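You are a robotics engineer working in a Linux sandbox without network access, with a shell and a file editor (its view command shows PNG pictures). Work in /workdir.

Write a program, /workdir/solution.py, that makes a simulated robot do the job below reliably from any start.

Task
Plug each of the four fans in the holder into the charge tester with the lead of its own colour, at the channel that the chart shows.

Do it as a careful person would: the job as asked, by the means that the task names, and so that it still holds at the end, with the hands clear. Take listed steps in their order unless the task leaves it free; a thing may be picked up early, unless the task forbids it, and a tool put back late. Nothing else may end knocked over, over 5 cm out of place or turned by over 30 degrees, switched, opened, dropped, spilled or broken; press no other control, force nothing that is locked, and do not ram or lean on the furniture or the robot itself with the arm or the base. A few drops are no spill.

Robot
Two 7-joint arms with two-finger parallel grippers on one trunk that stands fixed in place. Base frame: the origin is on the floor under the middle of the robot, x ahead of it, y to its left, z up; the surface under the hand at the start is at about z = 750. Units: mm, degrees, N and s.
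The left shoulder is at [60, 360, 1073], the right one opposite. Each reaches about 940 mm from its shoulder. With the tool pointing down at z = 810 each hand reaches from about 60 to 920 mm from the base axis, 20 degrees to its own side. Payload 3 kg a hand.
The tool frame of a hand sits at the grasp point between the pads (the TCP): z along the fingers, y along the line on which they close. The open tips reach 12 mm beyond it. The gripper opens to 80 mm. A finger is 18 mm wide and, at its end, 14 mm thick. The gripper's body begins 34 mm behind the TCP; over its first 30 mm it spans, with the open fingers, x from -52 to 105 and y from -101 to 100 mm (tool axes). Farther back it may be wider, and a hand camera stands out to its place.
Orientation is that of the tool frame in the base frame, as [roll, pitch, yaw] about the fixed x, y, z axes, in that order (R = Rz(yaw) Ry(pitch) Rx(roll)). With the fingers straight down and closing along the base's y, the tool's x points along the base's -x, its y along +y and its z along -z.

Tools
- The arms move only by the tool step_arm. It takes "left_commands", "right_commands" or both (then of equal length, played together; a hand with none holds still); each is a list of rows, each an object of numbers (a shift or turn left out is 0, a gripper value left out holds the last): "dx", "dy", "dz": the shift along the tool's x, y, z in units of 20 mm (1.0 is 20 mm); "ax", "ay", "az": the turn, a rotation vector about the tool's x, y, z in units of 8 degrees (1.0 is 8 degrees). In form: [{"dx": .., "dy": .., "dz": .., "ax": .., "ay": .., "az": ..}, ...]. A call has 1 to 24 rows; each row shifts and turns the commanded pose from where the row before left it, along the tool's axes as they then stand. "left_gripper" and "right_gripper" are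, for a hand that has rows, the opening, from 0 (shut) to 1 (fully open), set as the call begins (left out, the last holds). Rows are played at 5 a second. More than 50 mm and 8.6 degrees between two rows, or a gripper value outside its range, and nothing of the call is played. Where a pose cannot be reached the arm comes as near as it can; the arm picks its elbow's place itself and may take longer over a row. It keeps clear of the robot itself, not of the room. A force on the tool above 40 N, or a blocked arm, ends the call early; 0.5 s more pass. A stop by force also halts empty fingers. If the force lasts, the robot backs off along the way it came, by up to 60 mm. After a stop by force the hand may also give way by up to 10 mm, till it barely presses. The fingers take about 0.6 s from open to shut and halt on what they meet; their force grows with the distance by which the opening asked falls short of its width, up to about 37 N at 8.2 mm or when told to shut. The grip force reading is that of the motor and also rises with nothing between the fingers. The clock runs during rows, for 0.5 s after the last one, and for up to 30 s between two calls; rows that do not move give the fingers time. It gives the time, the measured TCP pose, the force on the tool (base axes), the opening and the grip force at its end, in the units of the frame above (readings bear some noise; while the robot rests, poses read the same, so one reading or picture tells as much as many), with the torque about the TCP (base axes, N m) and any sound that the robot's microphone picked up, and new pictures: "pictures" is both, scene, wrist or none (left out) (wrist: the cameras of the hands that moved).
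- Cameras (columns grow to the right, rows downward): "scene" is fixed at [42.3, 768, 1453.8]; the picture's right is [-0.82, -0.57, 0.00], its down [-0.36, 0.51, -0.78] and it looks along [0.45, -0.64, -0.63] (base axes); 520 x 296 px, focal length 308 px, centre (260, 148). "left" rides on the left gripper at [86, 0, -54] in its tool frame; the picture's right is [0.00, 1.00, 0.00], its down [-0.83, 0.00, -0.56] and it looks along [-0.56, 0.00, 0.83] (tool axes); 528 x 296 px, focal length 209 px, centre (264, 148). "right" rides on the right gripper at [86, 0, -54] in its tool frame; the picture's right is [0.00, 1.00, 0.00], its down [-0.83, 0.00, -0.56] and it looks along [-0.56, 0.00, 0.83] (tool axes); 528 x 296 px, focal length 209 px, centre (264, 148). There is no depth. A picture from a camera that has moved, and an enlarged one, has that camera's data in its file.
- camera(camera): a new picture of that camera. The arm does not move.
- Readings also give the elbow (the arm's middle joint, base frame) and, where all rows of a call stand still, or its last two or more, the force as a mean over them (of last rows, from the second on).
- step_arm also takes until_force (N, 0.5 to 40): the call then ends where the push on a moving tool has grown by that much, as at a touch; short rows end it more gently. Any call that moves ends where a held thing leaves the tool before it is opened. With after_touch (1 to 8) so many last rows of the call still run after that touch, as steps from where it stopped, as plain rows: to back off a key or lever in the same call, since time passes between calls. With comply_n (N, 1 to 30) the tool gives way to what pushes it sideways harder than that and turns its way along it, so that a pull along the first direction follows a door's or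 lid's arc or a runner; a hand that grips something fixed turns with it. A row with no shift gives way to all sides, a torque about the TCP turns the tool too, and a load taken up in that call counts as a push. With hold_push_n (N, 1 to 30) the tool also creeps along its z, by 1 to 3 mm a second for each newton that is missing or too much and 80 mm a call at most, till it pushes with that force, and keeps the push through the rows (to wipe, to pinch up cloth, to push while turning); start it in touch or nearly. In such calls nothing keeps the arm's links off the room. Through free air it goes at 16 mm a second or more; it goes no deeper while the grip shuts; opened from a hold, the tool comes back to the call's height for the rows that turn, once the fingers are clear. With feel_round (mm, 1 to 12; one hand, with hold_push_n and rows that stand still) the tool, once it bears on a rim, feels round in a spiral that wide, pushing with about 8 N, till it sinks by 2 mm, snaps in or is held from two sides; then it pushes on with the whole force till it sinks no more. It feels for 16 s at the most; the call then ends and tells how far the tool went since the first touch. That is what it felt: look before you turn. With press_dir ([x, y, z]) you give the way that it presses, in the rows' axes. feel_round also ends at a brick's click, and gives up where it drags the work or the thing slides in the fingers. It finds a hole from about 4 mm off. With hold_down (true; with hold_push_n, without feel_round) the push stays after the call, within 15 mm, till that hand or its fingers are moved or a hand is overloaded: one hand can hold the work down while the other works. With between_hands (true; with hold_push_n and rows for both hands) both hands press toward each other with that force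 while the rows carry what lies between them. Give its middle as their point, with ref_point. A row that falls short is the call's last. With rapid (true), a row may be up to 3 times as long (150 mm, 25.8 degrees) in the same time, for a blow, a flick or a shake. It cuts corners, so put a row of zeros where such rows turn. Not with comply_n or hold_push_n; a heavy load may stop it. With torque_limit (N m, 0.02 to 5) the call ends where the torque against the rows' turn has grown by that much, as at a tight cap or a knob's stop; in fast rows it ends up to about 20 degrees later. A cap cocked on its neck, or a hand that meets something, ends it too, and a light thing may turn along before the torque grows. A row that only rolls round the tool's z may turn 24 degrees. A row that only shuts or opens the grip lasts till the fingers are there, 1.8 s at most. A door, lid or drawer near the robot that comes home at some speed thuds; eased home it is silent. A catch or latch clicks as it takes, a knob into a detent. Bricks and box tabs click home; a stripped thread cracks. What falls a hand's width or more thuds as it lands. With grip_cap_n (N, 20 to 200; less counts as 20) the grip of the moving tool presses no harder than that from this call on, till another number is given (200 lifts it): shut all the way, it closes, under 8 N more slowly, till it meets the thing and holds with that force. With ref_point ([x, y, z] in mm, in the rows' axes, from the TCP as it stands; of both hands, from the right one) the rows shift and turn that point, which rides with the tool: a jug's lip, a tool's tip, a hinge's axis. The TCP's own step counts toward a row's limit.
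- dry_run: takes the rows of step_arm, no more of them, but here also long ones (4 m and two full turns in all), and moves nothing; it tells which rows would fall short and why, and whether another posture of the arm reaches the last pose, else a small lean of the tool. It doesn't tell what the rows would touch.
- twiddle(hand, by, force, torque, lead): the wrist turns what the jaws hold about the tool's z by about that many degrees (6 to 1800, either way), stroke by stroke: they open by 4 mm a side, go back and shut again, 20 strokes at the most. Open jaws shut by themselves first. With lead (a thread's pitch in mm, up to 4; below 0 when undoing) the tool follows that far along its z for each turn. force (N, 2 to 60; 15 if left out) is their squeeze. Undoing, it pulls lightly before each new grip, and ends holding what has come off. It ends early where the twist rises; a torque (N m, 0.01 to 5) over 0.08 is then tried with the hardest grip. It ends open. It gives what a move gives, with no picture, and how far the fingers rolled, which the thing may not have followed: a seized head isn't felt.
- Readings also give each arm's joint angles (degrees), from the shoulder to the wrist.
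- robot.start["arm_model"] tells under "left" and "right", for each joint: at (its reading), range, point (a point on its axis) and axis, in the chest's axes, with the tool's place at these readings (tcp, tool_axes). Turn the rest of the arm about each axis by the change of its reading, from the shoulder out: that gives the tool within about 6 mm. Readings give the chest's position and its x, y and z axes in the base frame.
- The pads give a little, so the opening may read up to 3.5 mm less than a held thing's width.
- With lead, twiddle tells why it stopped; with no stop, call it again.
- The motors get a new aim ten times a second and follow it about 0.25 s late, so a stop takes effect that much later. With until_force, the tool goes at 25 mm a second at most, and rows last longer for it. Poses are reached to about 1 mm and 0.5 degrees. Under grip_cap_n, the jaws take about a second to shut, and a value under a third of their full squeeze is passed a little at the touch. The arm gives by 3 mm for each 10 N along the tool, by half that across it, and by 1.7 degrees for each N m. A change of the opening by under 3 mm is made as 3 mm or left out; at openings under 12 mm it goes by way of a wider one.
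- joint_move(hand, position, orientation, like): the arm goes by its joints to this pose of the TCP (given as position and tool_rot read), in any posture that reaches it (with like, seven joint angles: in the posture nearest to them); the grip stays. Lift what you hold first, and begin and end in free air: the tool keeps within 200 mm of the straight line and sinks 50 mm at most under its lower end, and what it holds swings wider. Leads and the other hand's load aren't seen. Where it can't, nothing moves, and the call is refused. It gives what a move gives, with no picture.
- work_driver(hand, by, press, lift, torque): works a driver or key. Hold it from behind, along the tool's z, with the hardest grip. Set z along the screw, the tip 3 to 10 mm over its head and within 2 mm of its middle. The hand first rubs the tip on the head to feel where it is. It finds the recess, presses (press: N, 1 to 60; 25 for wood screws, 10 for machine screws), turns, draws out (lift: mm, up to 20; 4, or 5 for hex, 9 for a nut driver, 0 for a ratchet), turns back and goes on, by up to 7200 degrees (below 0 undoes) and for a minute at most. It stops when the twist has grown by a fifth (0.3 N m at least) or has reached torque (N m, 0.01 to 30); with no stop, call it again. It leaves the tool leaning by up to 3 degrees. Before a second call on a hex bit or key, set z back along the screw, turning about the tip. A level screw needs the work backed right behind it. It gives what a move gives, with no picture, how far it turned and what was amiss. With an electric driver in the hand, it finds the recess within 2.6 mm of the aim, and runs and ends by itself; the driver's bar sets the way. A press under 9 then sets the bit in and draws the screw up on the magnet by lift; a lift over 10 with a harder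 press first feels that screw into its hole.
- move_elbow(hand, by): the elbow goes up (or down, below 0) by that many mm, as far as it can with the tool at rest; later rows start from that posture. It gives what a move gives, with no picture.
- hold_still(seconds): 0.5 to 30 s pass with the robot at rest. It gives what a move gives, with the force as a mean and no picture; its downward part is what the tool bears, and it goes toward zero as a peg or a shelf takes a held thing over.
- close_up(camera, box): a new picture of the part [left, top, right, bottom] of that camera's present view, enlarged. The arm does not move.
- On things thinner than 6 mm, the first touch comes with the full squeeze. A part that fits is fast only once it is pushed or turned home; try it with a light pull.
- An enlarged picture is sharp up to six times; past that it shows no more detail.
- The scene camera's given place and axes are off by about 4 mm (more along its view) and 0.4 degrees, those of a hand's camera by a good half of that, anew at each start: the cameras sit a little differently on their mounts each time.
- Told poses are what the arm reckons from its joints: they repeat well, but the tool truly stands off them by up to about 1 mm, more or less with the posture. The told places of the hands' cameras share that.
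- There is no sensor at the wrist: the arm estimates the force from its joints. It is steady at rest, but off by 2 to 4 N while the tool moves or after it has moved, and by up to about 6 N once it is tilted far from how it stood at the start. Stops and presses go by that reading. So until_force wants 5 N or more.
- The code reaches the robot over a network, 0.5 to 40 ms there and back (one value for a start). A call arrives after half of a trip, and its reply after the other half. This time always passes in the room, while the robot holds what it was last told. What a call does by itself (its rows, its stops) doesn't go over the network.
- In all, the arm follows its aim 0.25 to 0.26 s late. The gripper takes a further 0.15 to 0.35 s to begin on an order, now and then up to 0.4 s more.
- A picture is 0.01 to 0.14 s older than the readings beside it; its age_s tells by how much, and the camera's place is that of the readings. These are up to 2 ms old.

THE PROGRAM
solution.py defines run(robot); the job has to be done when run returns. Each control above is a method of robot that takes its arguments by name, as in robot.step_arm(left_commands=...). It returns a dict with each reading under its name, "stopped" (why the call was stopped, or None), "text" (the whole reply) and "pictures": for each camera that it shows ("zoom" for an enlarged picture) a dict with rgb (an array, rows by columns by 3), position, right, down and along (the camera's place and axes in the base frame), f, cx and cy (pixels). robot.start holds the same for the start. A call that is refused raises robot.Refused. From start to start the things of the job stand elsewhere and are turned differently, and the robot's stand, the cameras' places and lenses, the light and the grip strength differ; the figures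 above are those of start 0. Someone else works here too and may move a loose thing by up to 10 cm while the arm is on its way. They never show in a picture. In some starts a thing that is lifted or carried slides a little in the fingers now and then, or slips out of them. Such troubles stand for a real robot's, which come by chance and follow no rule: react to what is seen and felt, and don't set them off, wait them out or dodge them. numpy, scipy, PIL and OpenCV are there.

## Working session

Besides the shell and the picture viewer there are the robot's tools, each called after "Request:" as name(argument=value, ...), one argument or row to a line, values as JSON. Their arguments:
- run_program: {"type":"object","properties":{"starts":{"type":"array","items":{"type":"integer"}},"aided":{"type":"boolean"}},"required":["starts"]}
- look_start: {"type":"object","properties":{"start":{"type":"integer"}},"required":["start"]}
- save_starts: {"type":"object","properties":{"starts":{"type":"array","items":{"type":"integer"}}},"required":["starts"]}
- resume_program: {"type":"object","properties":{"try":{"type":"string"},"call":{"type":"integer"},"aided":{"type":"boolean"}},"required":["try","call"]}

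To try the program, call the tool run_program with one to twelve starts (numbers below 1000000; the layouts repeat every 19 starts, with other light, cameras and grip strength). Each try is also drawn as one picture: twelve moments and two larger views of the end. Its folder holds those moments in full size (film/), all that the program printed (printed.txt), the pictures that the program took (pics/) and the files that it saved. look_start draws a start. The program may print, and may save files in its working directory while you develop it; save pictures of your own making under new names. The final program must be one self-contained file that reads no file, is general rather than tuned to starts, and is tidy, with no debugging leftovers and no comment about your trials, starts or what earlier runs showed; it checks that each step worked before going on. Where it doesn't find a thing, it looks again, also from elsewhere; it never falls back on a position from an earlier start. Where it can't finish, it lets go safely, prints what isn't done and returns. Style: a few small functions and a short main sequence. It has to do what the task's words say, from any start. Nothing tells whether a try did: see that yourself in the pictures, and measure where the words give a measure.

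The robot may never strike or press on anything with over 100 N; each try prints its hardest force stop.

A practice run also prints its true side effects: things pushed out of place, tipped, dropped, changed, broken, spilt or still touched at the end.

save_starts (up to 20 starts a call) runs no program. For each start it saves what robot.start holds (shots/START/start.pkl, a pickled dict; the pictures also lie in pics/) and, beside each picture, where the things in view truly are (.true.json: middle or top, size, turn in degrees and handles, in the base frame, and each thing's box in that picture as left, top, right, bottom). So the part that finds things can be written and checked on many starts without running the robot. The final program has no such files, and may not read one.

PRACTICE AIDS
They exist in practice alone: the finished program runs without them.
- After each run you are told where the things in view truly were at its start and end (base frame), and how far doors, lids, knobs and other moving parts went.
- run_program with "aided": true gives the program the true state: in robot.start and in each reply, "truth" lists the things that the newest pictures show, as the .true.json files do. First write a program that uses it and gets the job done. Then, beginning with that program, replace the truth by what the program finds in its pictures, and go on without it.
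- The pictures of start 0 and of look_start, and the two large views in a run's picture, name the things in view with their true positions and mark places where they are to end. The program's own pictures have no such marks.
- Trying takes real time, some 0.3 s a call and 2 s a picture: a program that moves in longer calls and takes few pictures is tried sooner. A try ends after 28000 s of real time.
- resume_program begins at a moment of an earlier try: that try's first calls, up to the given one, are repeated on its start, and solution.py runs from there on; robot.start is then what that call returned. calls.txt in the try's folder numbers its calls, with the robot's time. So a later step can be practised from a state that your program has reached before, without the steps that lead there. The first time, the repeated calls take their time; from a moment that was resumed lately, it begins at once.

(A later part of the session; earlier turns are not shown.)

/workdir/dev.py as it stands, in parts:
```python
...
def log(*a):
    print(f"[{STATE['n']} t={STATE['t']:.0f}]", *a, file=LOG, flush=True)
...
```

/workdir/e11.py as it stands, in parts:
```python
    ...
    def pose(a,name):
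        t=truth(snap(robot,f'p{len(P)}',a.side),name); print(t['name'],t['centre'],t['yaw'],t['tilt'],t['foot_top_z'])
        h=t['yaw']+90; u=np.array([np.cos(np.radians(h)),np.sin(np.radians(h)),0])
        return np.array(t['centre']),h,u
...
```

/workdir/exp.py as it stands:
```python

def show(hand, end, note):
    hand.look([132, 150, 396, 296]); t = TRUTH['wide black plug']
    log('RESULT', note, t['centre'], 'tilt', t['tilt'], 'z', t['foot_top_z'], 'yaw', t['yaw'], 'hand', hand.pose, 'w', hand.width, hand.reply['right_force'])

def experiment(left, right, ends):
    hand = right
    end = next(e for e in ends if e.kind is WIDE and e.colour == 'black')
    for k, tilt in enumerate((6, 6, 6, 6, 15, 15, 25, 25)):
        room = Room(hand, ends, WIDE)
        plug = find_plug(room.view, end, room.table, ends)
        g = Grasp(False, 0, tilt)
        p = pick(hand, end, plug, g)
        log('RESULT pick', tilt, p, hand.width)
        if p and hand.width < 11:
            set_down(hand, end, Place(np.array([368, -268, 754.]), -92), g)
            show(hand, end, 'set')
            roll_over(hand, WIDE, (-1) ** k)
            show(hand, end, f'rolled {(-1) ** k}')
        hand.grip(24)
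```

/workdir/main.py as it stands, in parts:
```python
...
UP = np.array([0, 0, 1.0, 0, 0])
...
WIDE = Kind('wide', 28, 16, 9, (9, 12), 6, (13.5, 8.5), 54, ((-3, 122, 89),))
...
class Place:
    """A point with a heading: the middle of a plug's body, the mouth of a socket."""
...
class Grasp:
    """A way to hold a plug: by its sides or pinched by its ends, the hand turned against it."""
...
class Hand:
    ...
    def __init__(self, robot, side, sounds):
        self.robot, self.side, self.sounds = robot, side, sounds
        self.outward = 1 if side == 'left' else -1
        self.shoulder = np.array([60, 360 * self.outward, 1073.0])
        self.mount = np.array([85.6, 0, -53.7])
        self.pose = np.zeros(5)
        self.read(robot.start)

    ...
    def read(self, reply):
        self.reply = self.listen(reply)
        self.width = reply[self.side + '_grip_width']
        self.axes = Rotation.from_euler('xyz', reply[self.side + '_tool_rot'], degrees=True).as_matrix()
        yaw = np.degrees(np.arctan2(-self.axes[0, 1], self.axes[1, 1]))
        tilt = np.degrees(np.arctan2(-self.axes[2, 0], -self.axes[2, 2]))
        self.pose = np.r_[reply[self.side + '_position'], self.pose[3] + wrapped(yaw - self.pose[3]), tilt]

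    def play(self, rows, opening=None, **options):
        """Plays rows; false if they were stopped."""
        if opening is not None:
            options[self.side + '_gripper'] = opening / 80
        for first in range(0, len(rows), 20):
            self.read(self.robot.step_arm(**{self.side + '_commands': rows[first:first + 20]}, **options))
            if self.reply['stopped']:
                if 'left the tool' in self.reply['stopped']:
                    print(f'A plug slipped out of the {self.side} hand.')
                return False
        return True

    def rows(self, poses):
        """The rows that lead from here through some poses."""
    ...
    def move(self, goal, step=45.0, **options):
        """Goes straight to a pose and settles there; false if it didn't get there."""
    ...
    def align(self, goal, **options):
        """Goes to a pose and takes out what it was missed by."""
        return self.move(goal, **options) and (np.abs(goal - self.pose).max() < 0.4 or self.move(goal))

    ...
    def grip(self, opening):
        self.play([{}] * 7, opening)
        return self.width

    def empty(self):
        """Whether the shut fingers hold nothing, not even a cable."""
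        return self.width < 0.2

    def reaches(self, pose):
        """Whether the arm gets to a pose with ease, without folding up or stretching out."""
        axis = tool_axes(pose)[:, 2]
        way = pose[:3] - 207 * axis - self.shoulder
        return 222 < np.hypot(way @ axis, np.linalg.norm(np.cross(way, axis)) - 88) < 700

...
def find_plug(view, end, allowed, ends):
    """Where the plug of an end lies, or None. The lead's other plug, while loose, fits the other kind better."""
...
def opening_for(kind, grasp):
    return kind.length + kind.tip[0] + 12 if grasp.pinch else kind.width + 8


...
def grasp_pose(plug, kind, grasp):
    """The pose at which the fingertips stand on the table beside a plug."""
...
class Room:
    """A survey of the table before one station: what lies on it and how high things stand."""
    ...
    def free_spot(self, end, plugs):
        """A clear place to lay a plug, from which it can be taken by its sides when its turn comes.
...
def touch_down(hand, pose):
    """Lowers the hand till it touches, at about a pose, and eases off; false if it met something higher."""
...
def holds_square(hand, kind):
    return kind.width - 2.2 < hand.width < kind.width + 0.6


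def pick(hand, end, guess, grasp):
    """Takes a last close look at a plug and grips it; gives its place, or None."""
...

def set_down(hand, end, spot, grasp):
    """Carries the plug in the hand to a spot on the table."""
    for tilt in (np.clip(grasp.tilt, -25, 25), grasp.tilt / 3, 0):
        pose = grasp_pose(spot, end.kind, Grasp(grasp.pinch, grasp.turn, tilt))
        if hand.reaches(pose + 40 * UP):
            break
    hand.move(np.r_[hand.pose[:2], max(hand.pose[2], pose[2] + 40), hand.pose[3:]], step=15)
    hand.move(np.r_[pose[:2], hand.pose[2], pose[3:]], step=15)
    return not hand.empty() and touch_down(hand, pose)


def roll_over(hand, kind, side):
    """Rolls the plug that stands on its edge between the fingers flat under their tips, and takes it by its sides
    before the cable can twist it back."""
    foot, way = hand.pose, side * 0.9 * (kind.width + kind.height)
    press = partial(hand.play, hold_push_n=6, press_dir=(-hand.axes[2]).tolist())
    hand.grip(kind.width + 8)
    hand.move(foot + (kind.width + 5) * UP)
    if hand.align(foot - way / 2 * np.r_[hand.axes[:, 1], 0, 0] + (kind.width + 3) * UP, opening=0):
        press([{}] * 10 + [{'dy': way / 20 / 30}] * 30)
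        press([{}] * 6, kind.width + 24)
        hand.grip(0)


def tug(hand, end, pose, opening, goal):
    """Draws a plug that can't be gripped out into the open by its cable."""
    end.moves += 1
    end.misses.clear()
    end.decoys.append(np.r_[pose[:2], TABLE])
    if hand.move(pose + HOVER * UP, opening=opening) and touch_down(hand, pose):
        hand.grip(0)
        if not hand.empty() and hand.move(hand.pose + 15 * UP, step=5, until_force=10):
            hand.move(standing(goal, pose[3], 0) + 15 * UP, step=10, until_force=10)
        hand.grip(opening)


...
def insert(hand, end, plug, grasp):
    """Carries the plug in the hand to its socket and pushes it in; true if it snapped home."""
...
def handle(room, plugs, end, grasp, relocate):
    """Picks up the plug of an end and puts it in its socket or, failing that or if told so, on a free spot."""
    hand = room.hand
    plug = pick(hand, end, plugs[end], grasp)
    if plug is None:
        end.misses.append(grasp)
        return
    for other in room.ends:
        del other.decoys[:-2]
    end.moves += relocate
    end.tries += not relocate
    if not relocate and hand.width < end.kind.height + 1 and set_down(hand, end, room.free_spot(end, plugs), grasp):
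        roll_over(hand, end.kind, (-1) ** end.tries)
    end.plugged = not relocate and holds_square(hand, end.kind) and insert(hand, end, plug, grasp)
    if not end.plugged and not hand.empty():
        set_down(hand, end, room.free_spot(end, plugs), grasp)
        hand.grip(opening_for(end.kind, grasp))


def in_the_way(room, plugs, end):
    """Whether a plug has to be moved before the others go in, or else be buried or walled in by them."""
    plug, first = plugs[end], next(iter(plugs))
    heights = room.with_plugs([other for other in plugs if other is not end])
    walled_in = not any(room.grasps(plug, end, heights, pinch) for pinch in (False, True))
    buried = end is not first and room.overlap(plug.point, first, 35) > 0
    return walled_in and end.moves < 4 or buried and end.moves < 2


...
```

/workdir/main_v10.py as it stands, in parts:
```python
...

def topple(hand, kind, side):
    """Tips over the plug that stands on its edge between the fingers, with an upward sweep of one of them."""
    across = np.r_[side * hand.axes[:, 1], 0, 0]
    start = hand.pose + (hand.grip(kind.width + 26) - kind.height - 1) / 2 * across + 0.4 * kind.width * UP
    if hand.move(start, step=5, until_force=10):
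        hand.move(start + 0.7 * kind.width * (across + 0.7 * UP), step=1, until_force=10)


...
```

```bash
cd /workdir && grep -n "RESULT" runs/046_start3012/log.txt | grep -v "RESULT set" | cut -c1-220; grep -A9 "> roll_over" runs/046_start3012/log.txt | grep "hold_push\|gripper': 0.0}" | cut -c1-100,130-200 | head -40
```

```text
34:[20 t=1052] RESULT pick 6 Place(point=array([ 365. , -269.5,  754.5]), heading=np.int64(-90)) 8.4
58:[36 t=1084] RESULT rolled 1 [362.0, -270.0, 755.0] tilt 90 z [750.0, 760.0] yaw 0.0 hand [ 380.2 -264.5  771.9  -91.9    5.9] w 0.0 [-1.0, 2.4, 9.3]
80:[53 t=1117] RESULT pick 6 Place(point=array([ 360.5, -263.5,  754.5]), heading=np.int64(-92)) 15.1
102:[70 t=1152] RESULT pick 6 Place(point=array([ 351. , -264.5,  754.5]), heading=np.int64(-94)) 8.4
127:[87 t=1182] RESULT rolled 1 [380.0, -272.0, 755.0] tilt 90 z [750.0, 760.0] yaw -2.0 hand [ 379.7 -264.7  767.8  -92.     5.8] w 14.8 [0.6, 0.8, 1.3]
151:[106 t=1218] RESULT pick 6 Place(point=array([ 371. , -265.5,  754.5]), heading=np.int64(-90)) 8.4
175:[122 t=1247] RESULT rolled -1 [363.0, -273.0, 754.0] tilt 90 z [750.0, 759.0] yaw -174.0 hand [ 355.  -263.8  771.9  -92.3    5.9] w 0.0 [0.5, 0.8, 1.8]
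197:[139 t=1280] RESULT pick 15 Place(point=array([ 382. , -258. ,  754.5]), heading=np.int64(-86)) 8.4
222:[156 t=1312] RESULT rolled 1 [380.0, -276.0, 755.0] tilt 91 z [750.0, 760.0] yaw -3.0 hand [ 380.7 -263.   765.3  -92.4   15. ] w 15.1 [1.8, 1.5, 1.3]
246:[175 t=1348] RESULT pick 15 Place(point=array([ 383.5, -267.5,  754.5]), heading=np.int64(-84)) 15.1
268:[192 t=1382] RESULT pick 25 Place(point=array([ 383.5, -268. ,  754.5]), heading=np.int64(-84)) 15.1
292:[211 t=1418] RESULT pick 25 Place(point=array([ 384. , -268. ,  754.5]), heading=np.int64(-84)) 15.1
[31 t=1070]    . s r 8 [ 356.3 -263.9  782.6] [179.   6.  88.] w 0.0 F [1.3 1.3 1.4] q [-64 -50 111 per': 0.0}  
[32 t=1074]    . s r 20 [ 364.7 -264.6  780.9] [179.   6.  88.] w 0.0 F [-0.9 -0.9  8.1] q [-66 -50 ush_n': 6}  
[33 t=1079]    . s r 20 [ 380.8 -265.4  773. ] [180.   6.  88.] w 0.0 F [ 0.1 -0.5  7. ] q [-71 -52 ush_n': 6}  
[34 t=1081]    . s r 6 [ 381.2 -265.4  771.8] [180.   6.  88.] w 39.8 F [1.6 1.2 5.6] q [-71 -52 114_n': 6, 'right_gripper': 0.5}  
[35 t=1084]    . s r 7 [ 380.2 -264.5  771.9] [180.   6.  88.] w 0.0 F [-1.   2.4  9.3] q [-71 -52 1ripper': 0.0}  
[81 t=1168]    . s r 3 [ 357.1 -264.4  783.6] [-180.    6.   88.] w 0.0 F [0.5 0.7 1.1] q [-64 -51 1ripper': 0.0}  
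[83 t=1174]    . s r 20 [ 363.6 -264.   781.2] [180.   6.  88.] w 0.0 F [0.6 2.3 6.1] q [-66 -51 111_n': 6}  
[84 t=1178]    . s r 20 [ 379.5 -264.7  773.3] [-180.    6.   88.] w 0.0 F [0.4 1.3 1.9] q [-70 -53 ush_n': 6}  
[85 t=1180]    . s r 6 [ 379.7 -264.6  767.8] [-180.    6.   88.] w 40.0 F [0.8 0.6 1.4] q [-71 -54 ush_n': 6, 'right_gripper': 0.5}  
[86 t=1182]    . s r 7 [ 379.7 -264.7  767.8] [-180.    6.   88.] w 14.8 F [0.6 0.8 1.3] q [-71 -54 gripper': 0.0}  
[117 t=1234]    . s r 3 [ 379.3 -265.2  783.4] [-180.    6.   88.] w 0.0 F [-0.1  2.   3.1] q [-69 -ht_gripper': 0.0}  
[118 t=1239]    . s r 20 [ 371.7 -265.1  781. ] [-180.    6.   88.] w 0.0 F [0.4 3.4 8.5] q [-69 -50push_n': 6}  
[119 t=1243]    . s r 20 [ 356.2 -264.   772. ] [-180.    6.   88.] w 0.0 F [2.3 2.1 3.9] q [-67 -50push_n': 6}  
[120 t=1245]    . s r 6 [ 355.6 -264.3  770.2] [-180.    6.   88.] w 40.0 F [1.8 1.8 4.8] q [-68 -50push_n': 6, 'right_gripper': 0.5}  
[121 t=1247]    . s r 7 [ 355.  -263.8  771.9] [-180.    6.   88.] w 0.0 F [0.5 0.8 1.8] q [-67 -50 gripper': 0.0} stopped in row 1 (right hand): the force on the tool pas
[150 t=1297]    . s r 3 [ 357.2 -262.9  783.7] [180.  15.  88.] w 0.0 F [0.4 0.4 1.6] q [-60 -56 111pper': 0.0}  
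[152 t=1303]    . s r 20 [ 365.3 -262.   781.2] [180.  15.  88.] w 0.0 F [-0.9  1.5  7.3] q [-62 -57push_n': 6}  
[153 t=1307]    . s r 20 [ 381.  -262.8  774.1] [180.  15.  88.] w 0.0 F [0.8 0.5 0.9] q [-67 -58 11h_n': 6}  
[154 t=1309]    . s r 6 [ 380.8 -262.8  766.2] [180.  15.  88.] w 40.0 F [1.8 1.9 0.9] q [-68 -58 11h_n': 6, 'right_gripper': 0.5}  
[155 t=1312]    . s r 7 [ 380.7 -263.   765.3] [180.  15.  88.] w 15.1 F [1.8 1.5 1.3] q [-68 -59 11ipper': 0.0}  
```

```bash
cd /workdir && python3 - <<'EOF'
s=open('main.py').read()
a=s.index("    foot, way = hand.pose, side"); b=s.index("def tug(hand")
s=s[:a]+'''    foot, way = hand.pose, side * 0.9 * (kind.width + kind.height)
    across = np.r_[way * hand.axes[:, 1], 0, 0]
    hand.grip(kind.width + 8)
    hand.move(foot + (kind.width + 5) * UP)
    if hand.align(foot - across / 2 + (kind.width + 3) * UP, opening=0):
        hand.play([{}] * 10 + [{'dy': way / 20 / 30}] * 30, hold_push_n=6, press_dir=(-hand.axes[2]).tolist())
        beside = foot + across / 4
        hand.play(hand.rows([beside + (kind.height + 3) * UP] * 3), kind.width + 24)
        if hand.play(hand.rows([beside + UP]), until_force=10):
            hand.grip(0)


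'''+s[b:]
open('main.py','w').write(s)
s=open('exp.py').read()
s=s.replace("enumerate((6, 6, 6, 6, 15, 15, 25, 25))","enumerate((6, 6, 6, 6, 15, 15, 6, 6))").replace("[368, -268, 754.]), -92","[340, -262, 754.]), -94")
open('exp.py','w').write(s)
EOF
SOCK=510,290 PLUGGED="small,wide purple,wide white,wide pink" EXP=1 python3 mk.py 30
```

```text
['small white', 'wide white', 'small pink', 'wide pink', 'small purple', 'wide purple', 'small black']
```

Request:
resume_program(
  try="041_start3012",
  call=526,
  aided=true,
)

```text
start 3012: the program ran to its end; ended at 1538 s after 285 calls; force stops 2, the hardest at 40 N; side effects: none; picture: runs/047_start3012/film.png
truly, at the start (base frame, mm): white lead middle [444.0, 72.0, 752.0]; wide white plug middle [423.0, -191.0, 754.0], turned 173.0 degrees; pink lead middle [327.0, 4.0, 752.0]; small pink plug middle [319.0, 268.0, 754.0], turned 2.0 degrees; wide pink plug middle [334.0, -263.0, 754.0], turned -178.0 degrees; purple lead middle [446.0, -3.0, 754.0]; wide purple plug middle [445.0, -267.0, 754.0], turned 179.0 degrees; black lead middle [452.0, 56.0, 756.0]; wide black plug middle [484.0, -206.0, 754.0], turned -175.0 degrees; pink test fan middle [598.0, 214.0, 804.0], turned -180.0 degrees; purple test fan middle [598.0, 138.0, 804.0], turned -180.0 degrees; white test fan middle [598.0, 290.0, 804.0], turned -180.0 degrees; black test fan middle [598.0, 62.0, 804.0], turned -180.0 degrees; wiring chart middle [810.0, -23.0, 883.0], turned -91.0 degrees
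truly, at the end (base frame, mm): white lead middle [413.0, 77.0, 771.0]; small white plug middle [500.0, 288.0, 796.0], turned -82.0 degrees; pink lead middle [428.0, -1.0, 786.0]; small pink plug middle [502.0, 214.0, 796.0], turned -89.0 degrees; wide pink plug middle [499.0, -229.0, 797.0], turned -97.0 degrees; purple lead middle [381.0, 16.0, 768.0]; small purple plug middle [502.0, 139.0, 796.0], turned -91.0 degrees; black lead middle [350.0, -33.0, 765.0]; small black plug middle [502.0, 62.0, 796.0], turned -90.0 degrees; wide black plug middle [334.0, -271.0, 758.0], turned -127.0 degrees; red tape gun middle [459.0, 524.0, 779.0], turned 10.0 degrees; white test fan middle [597.0, 290.0, 804.0], turned -180.0 degrees; shipping label middle [680.0, 670.0, 825.0], turned -90.0 degrees; pink test fan middle [598.0, 214.0, 804.0], turned -180.0 degrees; label feeder middle [706.0, 670.0, 787.0], turned -90.0 degrees; black test fan middle [598.0, 62.0, 804.0], turned -180.0 degrees
dev abort
```

```bash
cd /workdir && grep -n "RESULT" runs/047_start3012/log.txt | grep -v "RESULT set" | cut -c1-220; grep -A11 "> roll_over" runs/047_start3012/log.txt | grep -A4 "hold_push" | cut -c1-100,130-200 | head -40
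```

```text
34:[20 t=1053] RESULT pick 6 Place(point=array([ 365. , -269.5,  754.5]), heading=np.int64(-94)) 8.4
59:[37 t=1083] RESULT rolled 1 [344.0, -274.0, 758.0] tilt 90 z [750.0, 766.0] yaw 130.0 hand [ 345.4 -258.7  765.   -94.     6. ] w 8.4 [1.0, -1.5, 0.8]
80:[53 t=1116] RESULT pick 6 Place(point=array([ 347. , -268.5,  754.5]), heading=np.int64(-98)) 8.4
106:[71 t=1148] RESULT rolled -1 [333.0, -272.0, 758.0] tilt 89 z [750.0, 766.0] yaw -153.0 hand [ 333.5 -258.3  765.3  -94.     6.3] w 8.4 [1.3, 2.4, 1.8]
128:[88 t=1181] RESULT pick 6 Place(point=array([ 335.5, -266.5,  754.5]), heading=np.int64(-94)) 8.4
153:[105 t=1211] RESULT rolled 1 [346.0, -271.0, 759.0] tilt 92 z [750.0, 768.0] yaw 122.0 hand [ 345.9 -259.6  765.7  -94.5    5.7] w 8.4 [0.4, 2.2, -0.5]
177:[124 t=1246] RESULT pick 6 Place(point=array([ 348. , -265.5,  754.5]), heading=np.int64(-94)) 8.4
203:[142 t=1277] RESULT rolled -1 [334.0, -269.0, 758.0] tilt 90 z [750.0, 766.0] yaw -13.0 hand [ 334.7 -258.7  764.7  -94.2    5.4] w 8.4 [0.3, 0.2, 2.1]
227:[161 t=1312] RESULT pick 15 Place(point=array([ 334.5, -264. ,  754.5]), heading=np.int64(-94)) 8.4
253:[179 t=1342] RESULT rolled 1 [344.0, -269.0, 758.0] tilt 90 z [750.0, 766.0] yaw -116.0 hand [ 344.7 -257.   766.4  -93.4   14.9] w 8.4 [0.5, 3.0, 1.3]
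275:[196 t=1377] RESULT pick 15 Place(point=array([ 346. , -266.5,  754.5]), heading=np.int64(-98)) 8.4
301:[214 t=1408] RESULT rolled -1 [334.0, -267.0, 758.0] tilt 90 z [750.0, 766.0] yaw -164.0 hand [ 334.9 -256.9  766.5  -93.6   14.5] w 8.4 [0.5, 2.4, 0.7]
323:[231 t=1442] RESULT pick 6 Place(point=array([ 336.5, -261.5,  754.5]), heading=np.int64(-98)) 8.4
348:[248 t=1471] RESULT rolled 1 [345.0, -270.0, 758.0] tilt 90 z [750.0, 766.0] yaw -129.0 hand [ 345.7 -257.9  765.   -94.3    5.9] w 8.4 [0.4, 1.0, 1.0]
371:[266 t=1505] RESULT pick 6 Place(point=array([ 347. , -265. ,  754.5]), heading=np.int64(-98)) 8.4
397:[284 t=1536] RESULT rolled -1 [334.0, -271.0, 758.0] tilt 90 z [750.0, 766.0] yaw -87.0 hand [ 334.9 -258.6  765.1  -94.     5.9] w 8.4 [0.7, 0.9, 0.7]
[32 t=1074]    . s r 20 [ 337.1 -257.7  780.7] [180.   6.  86.] w 0.0 F [-0.6  1.4  6.7] q [-60 -49 ush_n': 6}  
[33 t=1079]    . s r 20 [ 352.2 -258.8  771.5] [-180.    6.   86.] w 0.0 F [-3.9  1.7  7.8] q [-66 -d_push_n': 6}  
[34 t=1080]    . s r 3 [ 346.3 -258.9  773.9] [180.   6.  86.] w 40.0 F [ 0.5 -0.1 -0.3] q [-64 -50 gripper': 0.5}  
[35 t=1081]    . s r 1 [ 345.1 -259.6  765. ] [180.   6.  86.] w 40.0 F [ 2.  -1.6  0.1] q [-65 -51 force': 10}  
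[36 t=1083]    . s r 7 [ 345.4 -258.7  765. ] [180.   6.  86.] w 8.4 F [ 1.  -1.5  0.8] q [-65 -51 1ripper': 0.0}  
[36 t=1083] < roll_over None
--
[66 t=1138]    . s r 20 [ 343.4 -258.1  781. ] [180.   6.  86.] w 0.0 F [1.7 2.4 6.5] q [-61 -51 111_n': 6}  
[67 t=1143]    . s r 20 [ 326.6 -256.6  773.3] [180.   6.  86.] w 0.0 F [1.  2.4 0.7] q [-59 -50 113_n': 6}  
[68 t=1144]    . s r 3 [ 334.  -258.3  775.7] [180.   6.  86.] w 40.0 F [0.9 2.8 0.4] q [-60 -50 112pper': 0.5}  
[69 t=1145]    . s r 1 [ 333.5 -258.4  765.3] [180.   6.  86.] w 40.0 F [1.3 2.5 1.2] q [-62 -52 115ce': 10}  
[70 t=1148]    . s r 7 [ 333.5 -258.3  765.3] [-180.    6.   86.] w 8.4 F [1.3 2.4 1.8] q [-62 -52 1ripper': 0.0}  
[70 t=1148] < roll_over None
--
[100 t=1202]    . s r 20 [ 337.5 -258.7  781. ] [180.   6.  86.] w 0.0 F [0.  1.9 6.7] q [-59 -52 11h_n': 6}  
[101 t=1206]    . s r 20 [ 351.9 -260.1  771.8] [-180.    6.   86.] w 0.0 F [-4.6  2.9  7.2] q [-64 ld_push_n': 6}  
[102 t=1208]    . s r 3 [ 347.1 -259.8  774.3] [180.   6.  86.] w 40.0 F [ 0.7  2.2 -0.5] q [-63 -53_gripper': 0.5}  
[103 t=1208]    . s r 1 [ 345.8 -259.7  765.6] [180.   6.  86.] w 40.0 F [ 0.5  2.3 -0.7] q [-64 -53_force': 10}  
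[104 t=1211]    . s r 7 [ 345.9 -259.6  765.7] [180.   6.  86.] w 8.4 F [ 0.4  2.2 -0.5] q [-64 -53 gripper': 0.0}  
[104 t=1211] < roll_over None
--
[137 t=1268]    . s r 20 [ 343.9 -259.5  780.9] [180.   6.  86.] w 0.0 F [0.9 3.  7.5] q [-61 -51 11h_n': 6}  
[138 t=1272]    . s r 20 [ 328.2 -257.6  771.6] [180.   6.  86.] w 0.0 F [3.5 1.6 5. ] q [-60 -50 11h_n': 6}  
[139 t=1274]    . s r 3 [ 333.6 -260.3  775.5] [-180.    6.   86.] w 40.0 F [ 1.2  0.9 -0.2] q [-60 ght_gripper': 0.5}  
[140 t=1274]    . s r 1 [ 334.9 -258.6  765.4] [-180.    5.   86.] w 40.0 F [0.8 0.3 2.4] q [-63 -51_force': 10}  
[141 t=1277]    . s r 7 [ 334.7 -258.7  764.7] [-180.    5.   86.] w 8.4 F [0.3 0.2 2.1] q [-63 -51 gripper': 0.0}  
[141 t=1277] < roll_over None
--
[174 t=1334]    . s r 20 [ 335.8 -255.1  781.8] [-180.   15.   86.] w 0.0 F [-0.6  0.7  5.4] q [-54 ld_push_n': 6}  
[175 t=1338]    . s r 20 [ 351.4 -256.8  776.8] [-180.   15.   86.] w 0.0 F [-0.2  1.1  2.2] q [-58 ld_push_n': 6}  
[176 t=1339]    . s r 3 [ 346.1 -256.4  776.5] [-180.   15.   86.] w 40.0 F [0.5 2.2 1.2] q [-57 -60_gripper': 0.5}  
[177 t=1340]    . s r 1 [ 344.8 -257.1  766.3] [-180.   15.   86.] w 40.0 F [0.9 3.6 1.2] q [-59 -60_force': 10}  
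[178 t=1342]    . s r 7 [ 344.7 -257.   766.4] [180.  15.  87.] w 8.4 F [0.5 3.  1.3] q [-59 -60 115pper': 0.0}  
[178 t=1342] < roll_over None
--
[209 t=1398]    . s r 20 [ 344.5 -256.8  782. ] [180.  15.  86.] w 0.0 F [4.5 3.5 8.4] q [-56 -59 11h_n': 6}  
[210 t=1403]    . s r 20 [ 328.7 -255.1  773.1] [-180.   15.   86.] w 10.1 F [0.1 1.8 0.6] q [-55 -5_push_n': 6} stopped in row 20 (right hand): the force on the tool pass
[211 t=1404]    . s r 3 [ 334.5 -256.8  776.8] [-180.   15.   86.] w 40.0 F [-0.2  3.2  1.5] q [-55 ght_gripper': 0.5}  
[212 t=1405]    . s r 1 [ 334.9 -257.   766.3] [180.  14.  86.] w 40.0 F [0.9 1.5 0.4] q [-57 -59 11rce': 10}  
[213 t=1408]    . s r 7 [ 334.9 -256.9  766.5] [180.  14.  86.] w 8.4 F [0.5 2.4 0.7] q [-57 -59 115pper': 0.0}  
```

```bash
cd /workdir && python3 - <<'EOF'
s=open('exp.py').read()
a=s.index("def experiment")
s=s[:a]+'''
def roll_over(hand, kind, side, variant):
    foot = hand.pose
    across = np.r_[side * hand.axes[:, 1], 0, 0]
    press = partial(hand.play, hold_push_n=6, press_dir=(-hand.axes[2]).tolist())
    hand.grip(kind.width + 8)
    hand.move(foot + (kind.width + 5) * UP)
    if hand.align(foot - 0.46 * (kind.width + kind.height) * across + (kind.width + 3) * UP, opening=0):
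        press([{}] * 8 + [{'dy': side * kind.width / 20 / 24}] * 24 + [{}] * 8)
        show(hand, None, 'flat')
        if variant == 0:
            press([{}] * 8, kind.width + 3)
            show(hand, None, 'opened')
            if hand.pose[2] < foot[2] + 0.6 * kind.height:
                hand.grip(0)
        else:
            hand.play(hand.rows([hand.pose + 1.5 * UP] * 2 + [np.r_[hand.pose[:2], foot[2], hand.pose[3:]]]), kind.width + 12)
            hand.grip(0)

def experiment(left, right, ends):
    hand = right
    end = next(e for e in ends if e.kind is WIDE and e.colour == 'black')
    for k, tilt in enumerate((6, 6, 6, 6, 6, 6, 6, 6, 15, 15, 15, 15)):
        room = Room(hand, ends, WIDE)
        plug = find_plug(room.view, end, room.table, ends)
        g = Grasp(False, 0, tilt)
        p = pick(hand, end, plug, g)
        log('RESULT pick', tilt, p, hand.width)
        if p and hand.width < 11:
            set_down(hand, end, Place(np.array([340, -262, 754.]), -94), g)
            roll_over(hand, WIDE, (-1) ** k, k // 2 % 2)
            show(hand, end, f'rolled {(-1) ** k} variant {k // 2 % 2}')
        hand.grip(24)
'''
open('exp.py','w').write(s)
EOF
SOCK=510,290 PLUGGED="small,wide purple,wide white,wide pink" EXP=1 python3 mk.py 30
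```

```text
['small white', 'wide white', 'small pink', 'wide pink', 'small purple', 'wide purple', 'small black']
```

Request:
resume_program(
  try="041_start3012",
  call=526,
  aided=true,
)

```text
start 3012: the program ran to its end; ended at 1685 s after 365 calls; force stops 5, the hardest at 43 N; side effects: none; picture: runs/048_start3012/film.png
truly, at the start (base frame, mm): white lead middle [444.0, 72.0, 752.0]; wide white plug middle [423.0, -191.0, 754.0], turned 173.0 degrees; pink lead middle [327.0, 4.0, 752.0]; small pink plug middle [319.0, 268.0, 754.0], turned 2.0 degrees; wide pink plug middle [334.0, -263.0, 754.0], turned -178.0 degrees; purple lead middle [446.0, -3.0, 754.0]; wide purple plug middle [445.0, -267.0, 754.0], turned 179.0 degrees; black lead middle [452.0, 56.0, 756.0]; wide black plug middle [484.0, -206.0, 754.0], turned -175.0 degrees; pink test fan middle [598.0, 214.0, 804.0], turned -180.0 degrees; purple test fan middle [598.0, 138.0, 804.0], turned -180.0 degrees; white test fan middle [598.0, 290.0, 804.0], turned -180.0 degrees; black test fan middle [598.0, 62.0, 804.0], turned -180.0 degrees; wiring chart middle [810.0, -23.0, 883.0], turned -91.0 degrees
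truly, at the end (base frame, mm): white lead middle [413.0, 77.0, 771.0]; small white plug middle [500.0, 288.0, 796.0], turned -82.0 degrees; pink lead middle [428.0, -1.0, 786.0]; small pink plug middle [502.0, 214.0, 796.0], turned -89.0 degrees; wide pink plug middle [499.0, -229.0, 797.0], turned -97.0 degrees; purple lead middle [381.0, 16.0, 768.0]; small purple plug middle [502.0, 139.0, 796.0], turned -91.0 degrees; black lead middle [352.0, -32.0, 767.0]; small black plug middle [502.0, 62.0, 796.0], turned -90.0 degrees; wide black plug middle [329.0, -265.0, 755.0], turned -12.0 degrees; red tape gun middle [459.0, 524.0, 779.0], turned 10.0 degrees; white test fan middle [597.0, 290.0, 804.0], turned -180.0 degrees; shipping label middle [680.0, 670.0, 825.0], turned -90.0 degrees; pink test fan middle [598.0, 214.0, 804.0], turned -180.0 degrees; label feeder middle [706.0, 670.0, 787.0], turned -90.0 degrees; black test fan middle [598.0, 62.0, 804.0], turned -180.0 degrees
dev abort
```

```bash
cd /workdir && grep "RESULT" runs/048_start3012/log.txt | grep -v "RESULT set" | sed 's/Place(point=array//; s/tilt 9. //' | cut -c1-170; grep "passed" runs/048_start3012/log.txt | cut -c1-250
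```

```text
[20 t=1052] RESULT pick 6 ([ 365. , -269.5,  754.5]), heading=np.int64(-94)) 8.4
[32 t=1073] RESULT flat [379.0, -270.0, 758.0] z [750.0, 766.0] yaw -147.0 hand [ 336.5 -259.7  763.1  -94.     6.1] w 10.1 [-1.1, 2.9, 4.5]
[34 t=1074] RESULT opened [379.0, -270.0, 758.0] z [750.0, 766.0] yaw -147.0 hand [ 336.8 -259.3  763.2  -94.     5.9] w 13.2 [-0.3, 0.1, -0.8]
[36 t=1076] RESULT rolled 1 variant 0 [379.0, -270.0, 758.0] z [750.0, 766.0] yaw -147.0 hand [ 336.7 -259.3  763.1  -94.     5.9] w 0.0 [-0.2, 0.5, -1.0]
[53 t=1110] RESULT pick 6 ([ 381.5, -264. ,  754.5]), heading=np.int64(-90)) 8.4
[67 t=1136] RESULT flat [333.0, -271.0, 758.0] z [750.0, 767.0] yaw 179.0 hand [ 334.7 -258.7  779.2  -94.1    6. ] w 0.0 [-1.8, 1.2, 5.4]
[69 t=1139] RESULT opened [330.0, -273.0, 754.0] z [750.0, 759.0] yaw -177.0 hand [ 335.3 -258.3  771.4  -94.1    6. ] w 19.3 [-1.2, 2.2, 6.0]
[70 t=1139] RESULT rolled -1 variant 0 [330.0, -273.0, 754.0] z [750.0, 759.0] yaw -177.0 hand [ 335.3 -258.3  771.4  -94.1    6. ] w 19.3 [-1.2, 2.2, 6.0]
[87 t=1173] RESULT pick 6 ([ 344.5, -266.5,  754.5]), heading=np.int64(-94)) 8.4
[100 t=1198] RESULT flat [336.0, -272.0, 754.0] z [750.0, 759.0] yaw -10.0 hand [ 345.1 -259.1  771.8  -93.9    6.2] w 0.0 [-1.3, 2.5, 4.9]
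[103 t=1200] RESULT rolled 1 variant 1 [337.0, -273.0, 756.0] z [750.0, 762.0] yaw -6.0 hand [ 344.3 -258.   771.2  -93.9    6.3] w 19.9 [6.4, 4.3, 18.5]
[122 t=1236] RESULT pick 6 ([ 328. , -267. ,  754.5]), heading=np.int64(-98)) 8.4
[136 t=1262] RESULT flat [332.0, -268.0, 759.0] z [750.0, 769.0] yaw 175.0 hand [ 334.3 -256.6  779.3  -93.6    6.2] w 0.0 [-3.0, 1.3, 7.8]
[139 t=1266] RESULT rolled -1 variant 1 [334.0, -270.0, 759.0] z [750.0, 767.0] yaw 102.0 hand [ 334.4 -257.4  763.   -94.1    6.3] w 8.4 [-2.2, 1.1, 5.3]
[158 t=1301] RESULT pick 6 ([ 335.5, -265. ,  754.5]), heading=np.int64(-98)) 8.4
[171 t=1327] RESULT flat [349.0, -270.0, 758.0] z [750.0, 766.0] yaw -3.0 hand [ 345.7 -258.5  779.3  -94.1    6.2] w 0.0 [1.7, 1.7, 5.7]
[173 t=1329] RESULT opened [351.0, -270.0, 755.0] z [750.0, 760.0] yaw -1.0 hand [ 345.6 -258.1  772.4  -94.1    6.1] w 19.0 [-1.1, 1.1, 2.2]
[174 t=1329] RESULT rolled 1 variant 0 [351.0, -270.0, 755.0] z [750.0, 760.0] yaw -1.0 hand [ 345.6 -258.1  772.4  -94.1    6.1] w 19.0 [-1.1, 1.1, 2.2]
[193 t=1365] RESULT pick 6 ([ 341.5, -264. ,  754.5]), heading=np.int64(-94)) 8.4
[207 t=1391] RESULT flat [332.0, -268.0, 759.0] z [750.0, 769.0] yaw 174.0 hand [ 335.  -256.9  779.9  -94.3    6.6] w 0.0 [-1.0, 1.3, 5.3]
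[209 t=1394] RESULT opened [330.0, -271.0, 755.0] z [750.0, 761.0] yaw -176.0 hand [ 335.2 -257.2  773.8  -94.3    6.6] w 19.0 [0.5, 0.2, 2.3]
[210 t=1394] RESULT rolled -1 variant 0 [330.0, -271.0, 755.0] z [750.0, 761.0] yaw -176.0 hand [ 335.2 -257.2  773.8  -94.3    6.6] w 19.0 [0.5, 0.2, 2.3]
[229 t=1428] RESULT pick 6 ([ 343.5, -264.5,  754.5]), heading=np.int64(-94)) 8.4
[240 t=1448] RESULT flat [348.0, -271.0, 759.0] z [750.0, 768.0] yaw -4.0 hand [ 346.4 -258.6  780.5  -93.9    5.9] w 0.0 [0.4, 0.9, 6.2]
[243 t=1452] RESULT rolled 1 variant 1 [346.0, -271.0, 758.0] z [750.0, 766.0] yaw 175.0 hand [ 346.2 -258.5  777.6  -93.9    5.9] w 7.8 [1.7, 1.2, -0.3]
[260 t=1486] RESULT pick 6 ([ 348. , -265. ,  754.5]), heading=np.int64(-98)) 8.4
[274 t=1512] RESULT flat [333.0, -270.0, 760.0] z [750.0, 769.0] yaw 177.0 hand [ 334.1 -257.7  779.1  -93.9    6.1] w 0.0 [-1.2, 2.8, 6.6]
[277 t=1515] RESULT rolled -1 variant 1 [334.0, -272.0, 758.0] z [750.0, 766.0] yaw 27.0 hand [ 334.5 -257.6  763.2  -93.8    6.1] w 8.4 [2.5, 0.9, 0.8]
[296 t=1551] RESULT pick 15 ([ 335.5, -269. ,  754.5]), heading=np.int64(-98)) 8.4
[310 t=1577] RESULT flat [350.0, -270.0, 758.0] z [750.0, 766.0] yaw -2.0 hand [ 346.6 -257.   779.5  -93.9   14.7] w 0.0 [4.1, -0.3, 6.3]
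[312 t=1580] RESULT opened [326.0, -264.0, 754.0] z [750.0, 759.0] yaw -20.0 hand [ 346.1 -258.   772.4  -93.9   14.4] w 19.0 [-0.4, 1.6, 5.8]
[313 t=1580] RESULT rolled 1 variant 0 [326.0, -264.0, 754.0] z [750.0, 759.0] yaw -20.0 hand [ 346.1 -258.   772.4  -93.9   14.4] w 19.0 [-0.4, 1.6, 5.8]
[330 t=1614] RESULT pick 15 ([ 327.5, -260. ,  754.5]), heading=np.int64(-106)) 15.1
[347 t=1649] RESULT pick 15 ([ 328. , -260. ,  754.5]), heading=np.int64(-105)) 15.1
[364 t=1683] RESULT pick 15 ([ 329. , -259. ,  754.5]), heading=np.int64(-105)) 15.1
[20 t=1052]    . s r 7 [ 363.7 -264.   762.8] [-180.    6.   86.] w 8.4 F [-3.4  2.5 11.8] q [-70 -53 115 157  90  44  58] {'right_gripper': 0.0} stopped in row 1 (right hand): the force on the tool passed its limit at 40 N (the readings are from aft
[31 t=1073]    . s r 20 [ 336.5 -259.7  763.1] [-180.    6.   86.] w 10.1 F [-1.1  2.9  4.5] q [-64 -51 116 161  91  42  60] {'hold_push_n': 6} stopped in row 20 (right hand): the force on the tool passed its limit at 40 N (the readings are from afte
[33 t=1074]    . s r 8 [ 336.8 -259.3  763.2] [180.   6.  86.] w 13.2 F [-0.3  0.1 -0.8] q [-64 -51 116 161  91  42  60] {'hold_push_n': 6, 'right_gripper': 0.2375} stopped in row 1 (right hand): the force on the tool passed its limit at 40 N (the re
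[102 t=1200]    . s r 7 [ 344.3 -258.   771.2] [-180.    6.   86.] w 19.9 F [ 6.4  4.3 18.5] q [-63 -52 113 160  89  44  62] {'right_gripper': 0.0} stopped in row 1 (right hand): the force on the tool passed its limit at 43 N (the readings are from a
[229 t=1428]    . s r 7 [ 343.9 -260.9  763.4] [-180.    6.   86.] w 8.4 F [2.4 2.2 0.9] q [-64 -54 115 160  92  44  60] {'right_gripper': 0.0} stopped in row 1 (right hand): the force on the tool passed its limit at 40 N (the readings are from after
```

```bash
cd /workdir && cp main_v10.py main.py && python3 - <<'EOF'
s=open('main.py').read()
a=s.index("def topple(hand, kind, side):"); b=s.index("def tug(hand")
s=s[:a]+'''def set_down(hand, end, spot, grasp):
    """Carries the plug in the hand to a spot on the table; true if it got there."""
    for tilt in (np.clip(grasp.tilt, -25, 25), grasp.tilt / 3, 0):
        pose = grasp_pose(spot, end.kind, Grasp(grasp.pinch, grasp.turn, tilt))
        if hand.reaches(pose + 40 * UP):
            break
    hand.move(np.r_[hand.pose[:2], max(hand.pose[2], pose[2] + 40), hand.pose[3:]], step=15)
    hand.move(np.r_[pose[:2], hand.pose[2], pose[3:]], step=15)
    return not hand.empty() and touch_down(hand, pose)


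def topple(hand, kind, side):
    """Tips over the plug that stands on its edge between the fingers, with an upward sweep of one of them."""
    across = np.r_[side * hand.axes[:, 1], 0, 0]
    start = hand.pose + (hand.grip(kind.width + 26) - kind.height - 1) / 2 * across + 0.4 * kind.width * UP
    if hand.move(start, step=5, until_force=10):
        hand.move(start + 0.7 * kind.width * (across + 0.7 * UP), step=1, until_force=10)


def roll_over(hand, kind, side):
    """Rolls the plug that stands on its edge between the fingers flat under their tips, and grips it before a
    twisted cable can tip it back."""
    foot, way = hand.pose, side * 0.9 * (kind.width + kind.height)
    press = partial(hand.play, hold_push_n=6, press_dir=(-hand.axes[2]).tolist())
    hand.grip(kind.width + 8)
    hand.move(foot + (kind.width + 5) * UP)
    if hand.align(foot - np.r_[way / 2 * hand.axes[:, 1], 0, 0] + (kind.width + 3) * UP, opening=0):
        press([{}] * 10 + [{'dy': way / 20 / 30}] * 30)
        press([{}] * 6, kind.width + 24)
    if hand.pose[2] < foot[2] + kind.height / 2:
        hand.grip(0)


'''+s[b:]
old=s[s.index("    end.plugged = not relocate and holds_square(hand, end.kind) and insert"):s.index("def in_the_way")]
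new='''    if hand.width < end.kind.height + 1 and set_down(hand, end, room.free_spot(end, plugs), grasp):
        (topple if end.tries < 3 else roll_over)(hand, end.kind, (-1) ** end.tries)
    end.plugged = not relocate and holds_square(hand, end.kind) and insert(hand, end, plug, grasp)
    if not end.plugged and not hand.empty() and hand.width < end.kind.width + 23:
        set_down(hand, end, room.free_spot(end, plugs), grasp)
        hand.grip(opening_for(end.kind, grasp))


'''
s=s.replace(old,new)
open('main.py','w').write(s)
EOF
grep -n "def handle" -A22 main.py
```

```text
1042:def handle(room, plugs, end, grasp, relocate):
1043-    """Picks up the plug of an end and puts it in its socket or, failing that or if told so, on a free spot."""
1044-    hand = room.hand
1045-    plug = pick(hand, end, plugs[end], grasp)
1046-    if plug is None:
1047-        end.misses.append(grasp)
1048-        return
1049-    for other in room.ends:
1050-        del other.decoys[:-2]
1051-    end.moves += relocate
1052-    end.tries += not relocate
1053-    if hand.width < end.kind.height + 1 and set_down(hand, end, room.free_spot(end, plugs), grasp):
1054-        (topple if end.tries < 3 else roll_over)(hand, end.kind, (-1) ** end.tries)
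1055-    end.plugged = not relocate and holds_square(hand, end.kind) and insert(hand, end, plug, grasp)
1056-    if not end.plugged and not hand.empty() and hand.width < end.kind.width + 23:
1057-        set_down(hand, end, room.free_spot(end, plugs), grasp)
1058-        hand.grip(opening_for(end.kind, grasp))
1059-
1060-
1061-def in_the_way(room, plugs, end):
1062-    """Whether a plug has to be moved before the others go in, or else be buried or walled in by them."""
1063-    plug, first = plugs[end], next(iter(plugs))
1064-    heights = room.with_plugs([other for other in plugs if other is not end])
```

```bash
cd /workdir && python3 - <<'EOF'
s=open('main.py').read()
def rep(a,b):
    global s
    assert s.count(a)==1,(a,s.count(a)); s=s.replace(a,b)
rep('''    def empty(self):
        """Whether the shut fingers hold nothing, not even a cable."""
        return self.width < 0.2
''','''    def holding(self):
        """Whether the fingers are shut on something, if only a cable."""
        return self.shut and self.width >= 0.2
''')
rep("""            options[self.side + '_gripper'] = opening / 80
""","""            options[self.side + '_gripper'], self.shut = opening / 80, opening == 0
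""")
rep("        self.pose = np.zeros(5)\n","        self.pose, self.shut = np.zeros(5), False\n")
rep("return not hand.empty() and touch_down","return hand.holding() and touch_down")
rep("if not hand.empty() and hand.move(hand.pose + 15","if hand.holding() and hand.move(hand.pose + 15")
rep("if not end.plugged and not hand.empty() and hand.width < end.kind.width + 23:","if not end.plugged and hand.holding():")
assert 'empty()' not in s
open('main.py','w').write(s)
EOF
SOCK=510,290 PLUGGED="small,wide purple,wide white,wide pink" python3 mk.py 14
```

```text
['small white', 'wide white', 'small pink', 'wide pink', 'small purple', 'wide purple', 'small black']
```

Request:
resume_program(
  try="041_start3012",
  call=526,
  aided=false,
)

```text
start 3012: the program ran to its end; ended at 1703 s after 341 calls; force stops 0; side effects: none; picture: runs/049_start3012/film.png
truly, at the start (base frame, mm): white lead middle [444.0, 72.0, 752.0]; wide white plug middle [423.0, -191.0, 754.0], turned 173.0 degrees; pink lead middle [327.0, 4.0, 752.0]; small pink plug middle [319.0, 268.0, 754.0], turned 2.0 degrees; wide pink plug middle [334.0, -263.0, 754.0], turned -178.0 degrees; purple lead middle [446.0, -3.0, 754.0]; wide purple plug middle [445.0, -267.0, 754.0], turned 179.0 degrees; black lead middle [452.0, 56.0, 756.0]; wide black plug middle [484.0, -206.0, 754.0], turned -175.0 degrees; pink test fan middle [598.0, 214.0, 804.0], turned -180.0 degrees; purple test fan middle [598.0, 138.0, 804.0], turned -180.0 degrees; white test fan middle [598.0, 290.0, 804.0], turned -180.0 degrees; black test fan middle [598.0, 62.0, 804.0], turned -180.0 degrees; wiring chart middle [810.0, -23.0, 883.0], turned -91.0 degrees
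truly, at the end (base frame, mm): white lead middle [415.0, 81.0, 772.0]; small white plug middle [502.0, 289.0, 796.0], turned -90.0 degrees; wide white plug middle [501.0, -123.0, 797.0], turned -90.0 degrees; pink lead middle [431.0, -4.0, 787.0]; small pink plug middle [502.0, 214.0, 796.0], turned -89.0 degrees; wide pink plug middle [501.0, -231.0, 797.0], turned -90.0 degrees; purple lead middle [383.0, 11.0, 768.0]; small purple plug middle [502.0, 137.0, 796.0], turned -90.0 degrees; wide purple plug middle [501.0, -69.0, 797.0], turned -90.0 degrees; black lead middle [383.0, -32.0, 775.0]; small black plug middle [502.0, 62.0, 796.0], turned -90.0 degrees; wide black plug middle [501.0, -177.0, 796.0], turned 90.0 degrees; red tape gun middle [459.0, 524.0, 779.0], turned 10.0 degrees; white test fan middle [598.0, 290.0, 804.0], turned -180.0 degrees; shipping label middle [680.0, 670.0, 825.0], turned -90.0 degrees; pink test fan middle [598.0, 214.0, 804.0], turned -180.0 degrees
```

```bash
cd /workdir && grep -v "   \. \|   pic\|   dry\|touch_down\|socket\|already" runs/049_start3012/log.txt | cut -c1-150 | head -90
```

```text
[2 t=1020] mount left [85.14, -0.0, -50.62]
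[4 t=1023] mount right [85.37, 0.57, -54.75]
[4 t=1023] > plug_in (right, wide, (small white, wide white, small pink, wide pink, small purple, wide purple, small black, wide black)) 
[9 t=1026]   find wide black Place(point=array([ 365., -272.,  754.]), heading=np.int64(-90)) truth None
[10 t=1026] > pick (right, wide black, P([ 365. -272.  754.] -90), Grasp(pinch=False, turn=0, tilt=6)) 
[12 t=1033]   fit 0.75 Place(point=array([ 365.5, -270. ,  754.5]), heading=np.int64(-94)) truth None
[21 t=1053] < pick P([ 365.5 -270.   754.5] -94)
[21 t=1053] > set_down (right, wide black, P([ 368. -268.  754.] -92), Grasp(pinch=False, turn=0, tilt=6)) 
[28 t=1065] < set_down True
[37 t=1080]   find wide black Place(point=array([ 364., -274.,  754.]), heading=np.int64(-90)) truth None
[38 t=1080] > pick (right, wide black, P([ 364. -274.  754.] -90), Grasp(pinch=False, turn=0, tilt=6)) 
[40 t=1087]   fit 0.77 Place(point=array([ 364. , -271. ,  754.5]), heading=np.int64(-96)) truth None
[50 t=1107] < pick P([ 364.  -271.   754.5] -96)
[50 t=1107] > set_down (right, wide black, P([ 368. -268.  754.] -92), Grasp(pinch=False, turn=0, tilt=6)) 
[57 t=1119] < set_down True
[66 t=1134]   find wide black Place(point=array([ 379., -272.,  754.]), heading=np.int64(-90)) truth None
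[67 t=1134] > pick (right, wide black, P([ 379. -272.  754.] -90), Grasp(pinch=False, turn=0, tilt=6)) 
[69 t=1141]   fit 0.75 Place(point=array([ 378.5, -269. ,  754.5]), heading=np.int64(-94)) truth None
[78 t=1160] < pick P([ 378.5 -269.   754.5] -94)
[78 t=1160] > set_down (right, wide black, P([ 368. -268.  754.] -92), Grasp(pinch=False, turn=0, tilt=6)) 
[85 t=1172] < set_down True
[85 t=1172] > roll_over (right, wide, -1) 
[93 t=1192] < roll_over None
[93 t=1192] > set_down (right, wide black, P([ 368. -268.  754.] -92), Grasp(pinch=False, turn=0, tilt=6)) 
[99 t=1201] < set_down True
[106 t=1209]   find wide black Place(point=array([ 370., -275.,  754.]), heading=np.int64(-90)) truth None
[107 t=1209] > pick (right, wide black, P([ 370. -275.  754.] -90), Grasp(pinch=False, turn=0, tilt=6)) 
[109 t=1216]   fit 0.74 Place(point=array([ 370. , -271.5,  754.5]), heading=np.int64(-96)) truth None
[119 t=1237] < pick P([ 370.  -271.5  754.5] -96)
[119 t=1237] > set_down (right, wide black, P([ 368. -268.  754.] -92), Grasp(pinch=False, turn=0, tilt=6)) 
[125 t=1248] < set_down True
[125 t=1248] > roll_over (right, wide, 1) 
[133 t=1267] < roll_over None
[133 t=1267] > set_down (right, wide black, P([ 368. -268.  754.] -92), Grasp(pinch=False, turn=0, tilt=6)) 
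[139 t=1276] < set_down True
[146 t=1284]   find wide black Place(point=array([ 371., -270.,  754.]), heading=np.int64(-94)) truth None
[147 t=1284] > pick (right, wide black, P([ 371. -270.  754.] -94), Grasp(pinch=False, turn=0, tilt=6)) 
[149 t=1291]   fit 0.78 Place(point=array([ 370. , -267. ,  754.5]), heading=np.int64(-94)) truth None
[158 t=1311] < pick P([ 370.  -267.   754.5] -94)
[158 t=1311] > set_down (right, wide black, P([ 368. -268.  754.] -92), Grasp(pinch=False, turn=0, tilt=6)) 
[164 t=1321] < set_down True
[164 t=1321] > roll_over (right, wide, -1) 
[171 t=1339] < roll_over None
[171 t=1339] > set_down (right, wide black, P([ 368. -268.  754.] -92), Grasp(pinch=False, turn=0, tilt=6)) 
[178 t=1350] < set_down True
[185 t=1358]   find wide black Place(point=array([ 371., -273.,  754.]), heading=np.int64(-90)) truth None
[186 t=1358] > tug (right, wide black, [ 365.  -227.   762.   -73.3    0. ], 16, [ 295.  -177.   796.5]) 
[196 t=1387] < tug None
[201 t=1392]   find wide black Place(point=array([ 305., -223.,  754.]), heading=np.int64(-71)) truth None
[202 t=1392] > pick (right, wide black, P([ 305. -223.  754.] -71), Grasp(pinch=False, turn=0, tilt=25)) 
[204 t=1398]   fit 0.73 Place(point=array([ 304.5, -226. ,  754.5]), heading=np.int64(-71)) truth None
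[214 t=1419] < pick P([ 304.5 -226.   754.5] -71)
[214 t=1419] > set_down (right, wide black, P([ 368. -292.  754.] -92), Grasp(pinch=False, turn=0, tilt=25)) 
[221 t=1432] < set_down True
[221 t=1432] > roll_over (right, wide, 1) 
[229 t=1451] < roll_over None
[229 t=1451] > insert (right, wide black, P([ 304.5 -226.   754.5] -71), Grasp(pinch=False, turn=0, tilt=25)) 
[246 t=1508] < insert False
[246 t=1508] > set_down (right, wide black, P([ 368. -292.  754.] -92), Grasp(pinch=False, turn=0, tilt=25)) 
[252 t=1520] < set_down True
[258 t=1527]   find wide black Place(point=array([ 371., -277.,  754.]), heading=np.int64(-90)) truth None
[259 t=1527] > pick (right, wide black, P([ 371. -277.  754.] -90), Grasp(pinch=False, turn=0, tilt=6)) 
[261 t=1534]   fit 0.83 Place(point=array([ 370. , -276. ,  754.5]), heading=np.int64(-90)) truth None
[269 t=1553] < pick P([ 370.  -276.   754.5] -90)
[269 t=1553] > insert (right, wide black, P([ 370.  -276.   754.5] -90), Grasp(pinch=False, turn=0, tilt=6)) 
[275 t=1567] HEARD ['heard: snap']
[277 t=1571] < insert True
[279 t=1576] < plug_in None
[280 t=1580] > press_home (right, wide white) 
[287 t=1594] < press_home True
[287 t=1594] > press_home (right, wide pink) 
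[294 t=1607] < press_home True
[294 t=1607] > press_home (right, wide purple) 
[301 t=1621] < press_home True
[301 t=1621] > press_home (right, wide black) 
[308 t=1634] < press_home True
[311 t=1644] > press_home (left, small white) 
[318 t=1657] < press_home True
[318 t=1657] > press_home (left, small pink) 
[325 t=1670] < press_home True
[325 t=1670] > press_home (left, small purple) 
[332 t=1684] < press_home True
[332 t=1684] > press_home (left, small black) 
[339 t=1697] < press_home True
[341 t=1703] cpu 44.686392021
```

```bash
cd /workdir && cat t8.py; nproc
```

```text
# detection over all logged surveys
from t7 import *
from multiprocessing import Pool
def one(a):
    r,st,n=a;room,mine,T,pics=load(r,st,n);out=[]
    for e in mine:
        if f'{e.kind.name} {e.colour} plug' not in T: continue
        p=M.find_plug(room.view,e,room.table,room.ends);q=tp(T,e);t=T[f'{e.kind.name} {e.colour} plug']
        ok=p and np.linalg.norm((p.point-q.point)[:2])<9 and (abs(M.wrapped(p.heading-q.heading))<13 or t['foot_top_z'][1]>761)
        out.append(None if ok else f"{r}:{st}:{n} {e.kind.name} {e.colour} {p and (p.point[:2],p.heading)} true {q.point[:2]} {q.heading} {t['foot_top_z']}")
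    return out
if __name__=='__main__':
    cv2.setNumThreads(1)
    with Pool(2) as p: R=sum(p.map(one,list(surveys(sys.argv[1:])),8),[])
    print(len(R));print('\n'.join(x for x in R if x))
2
```

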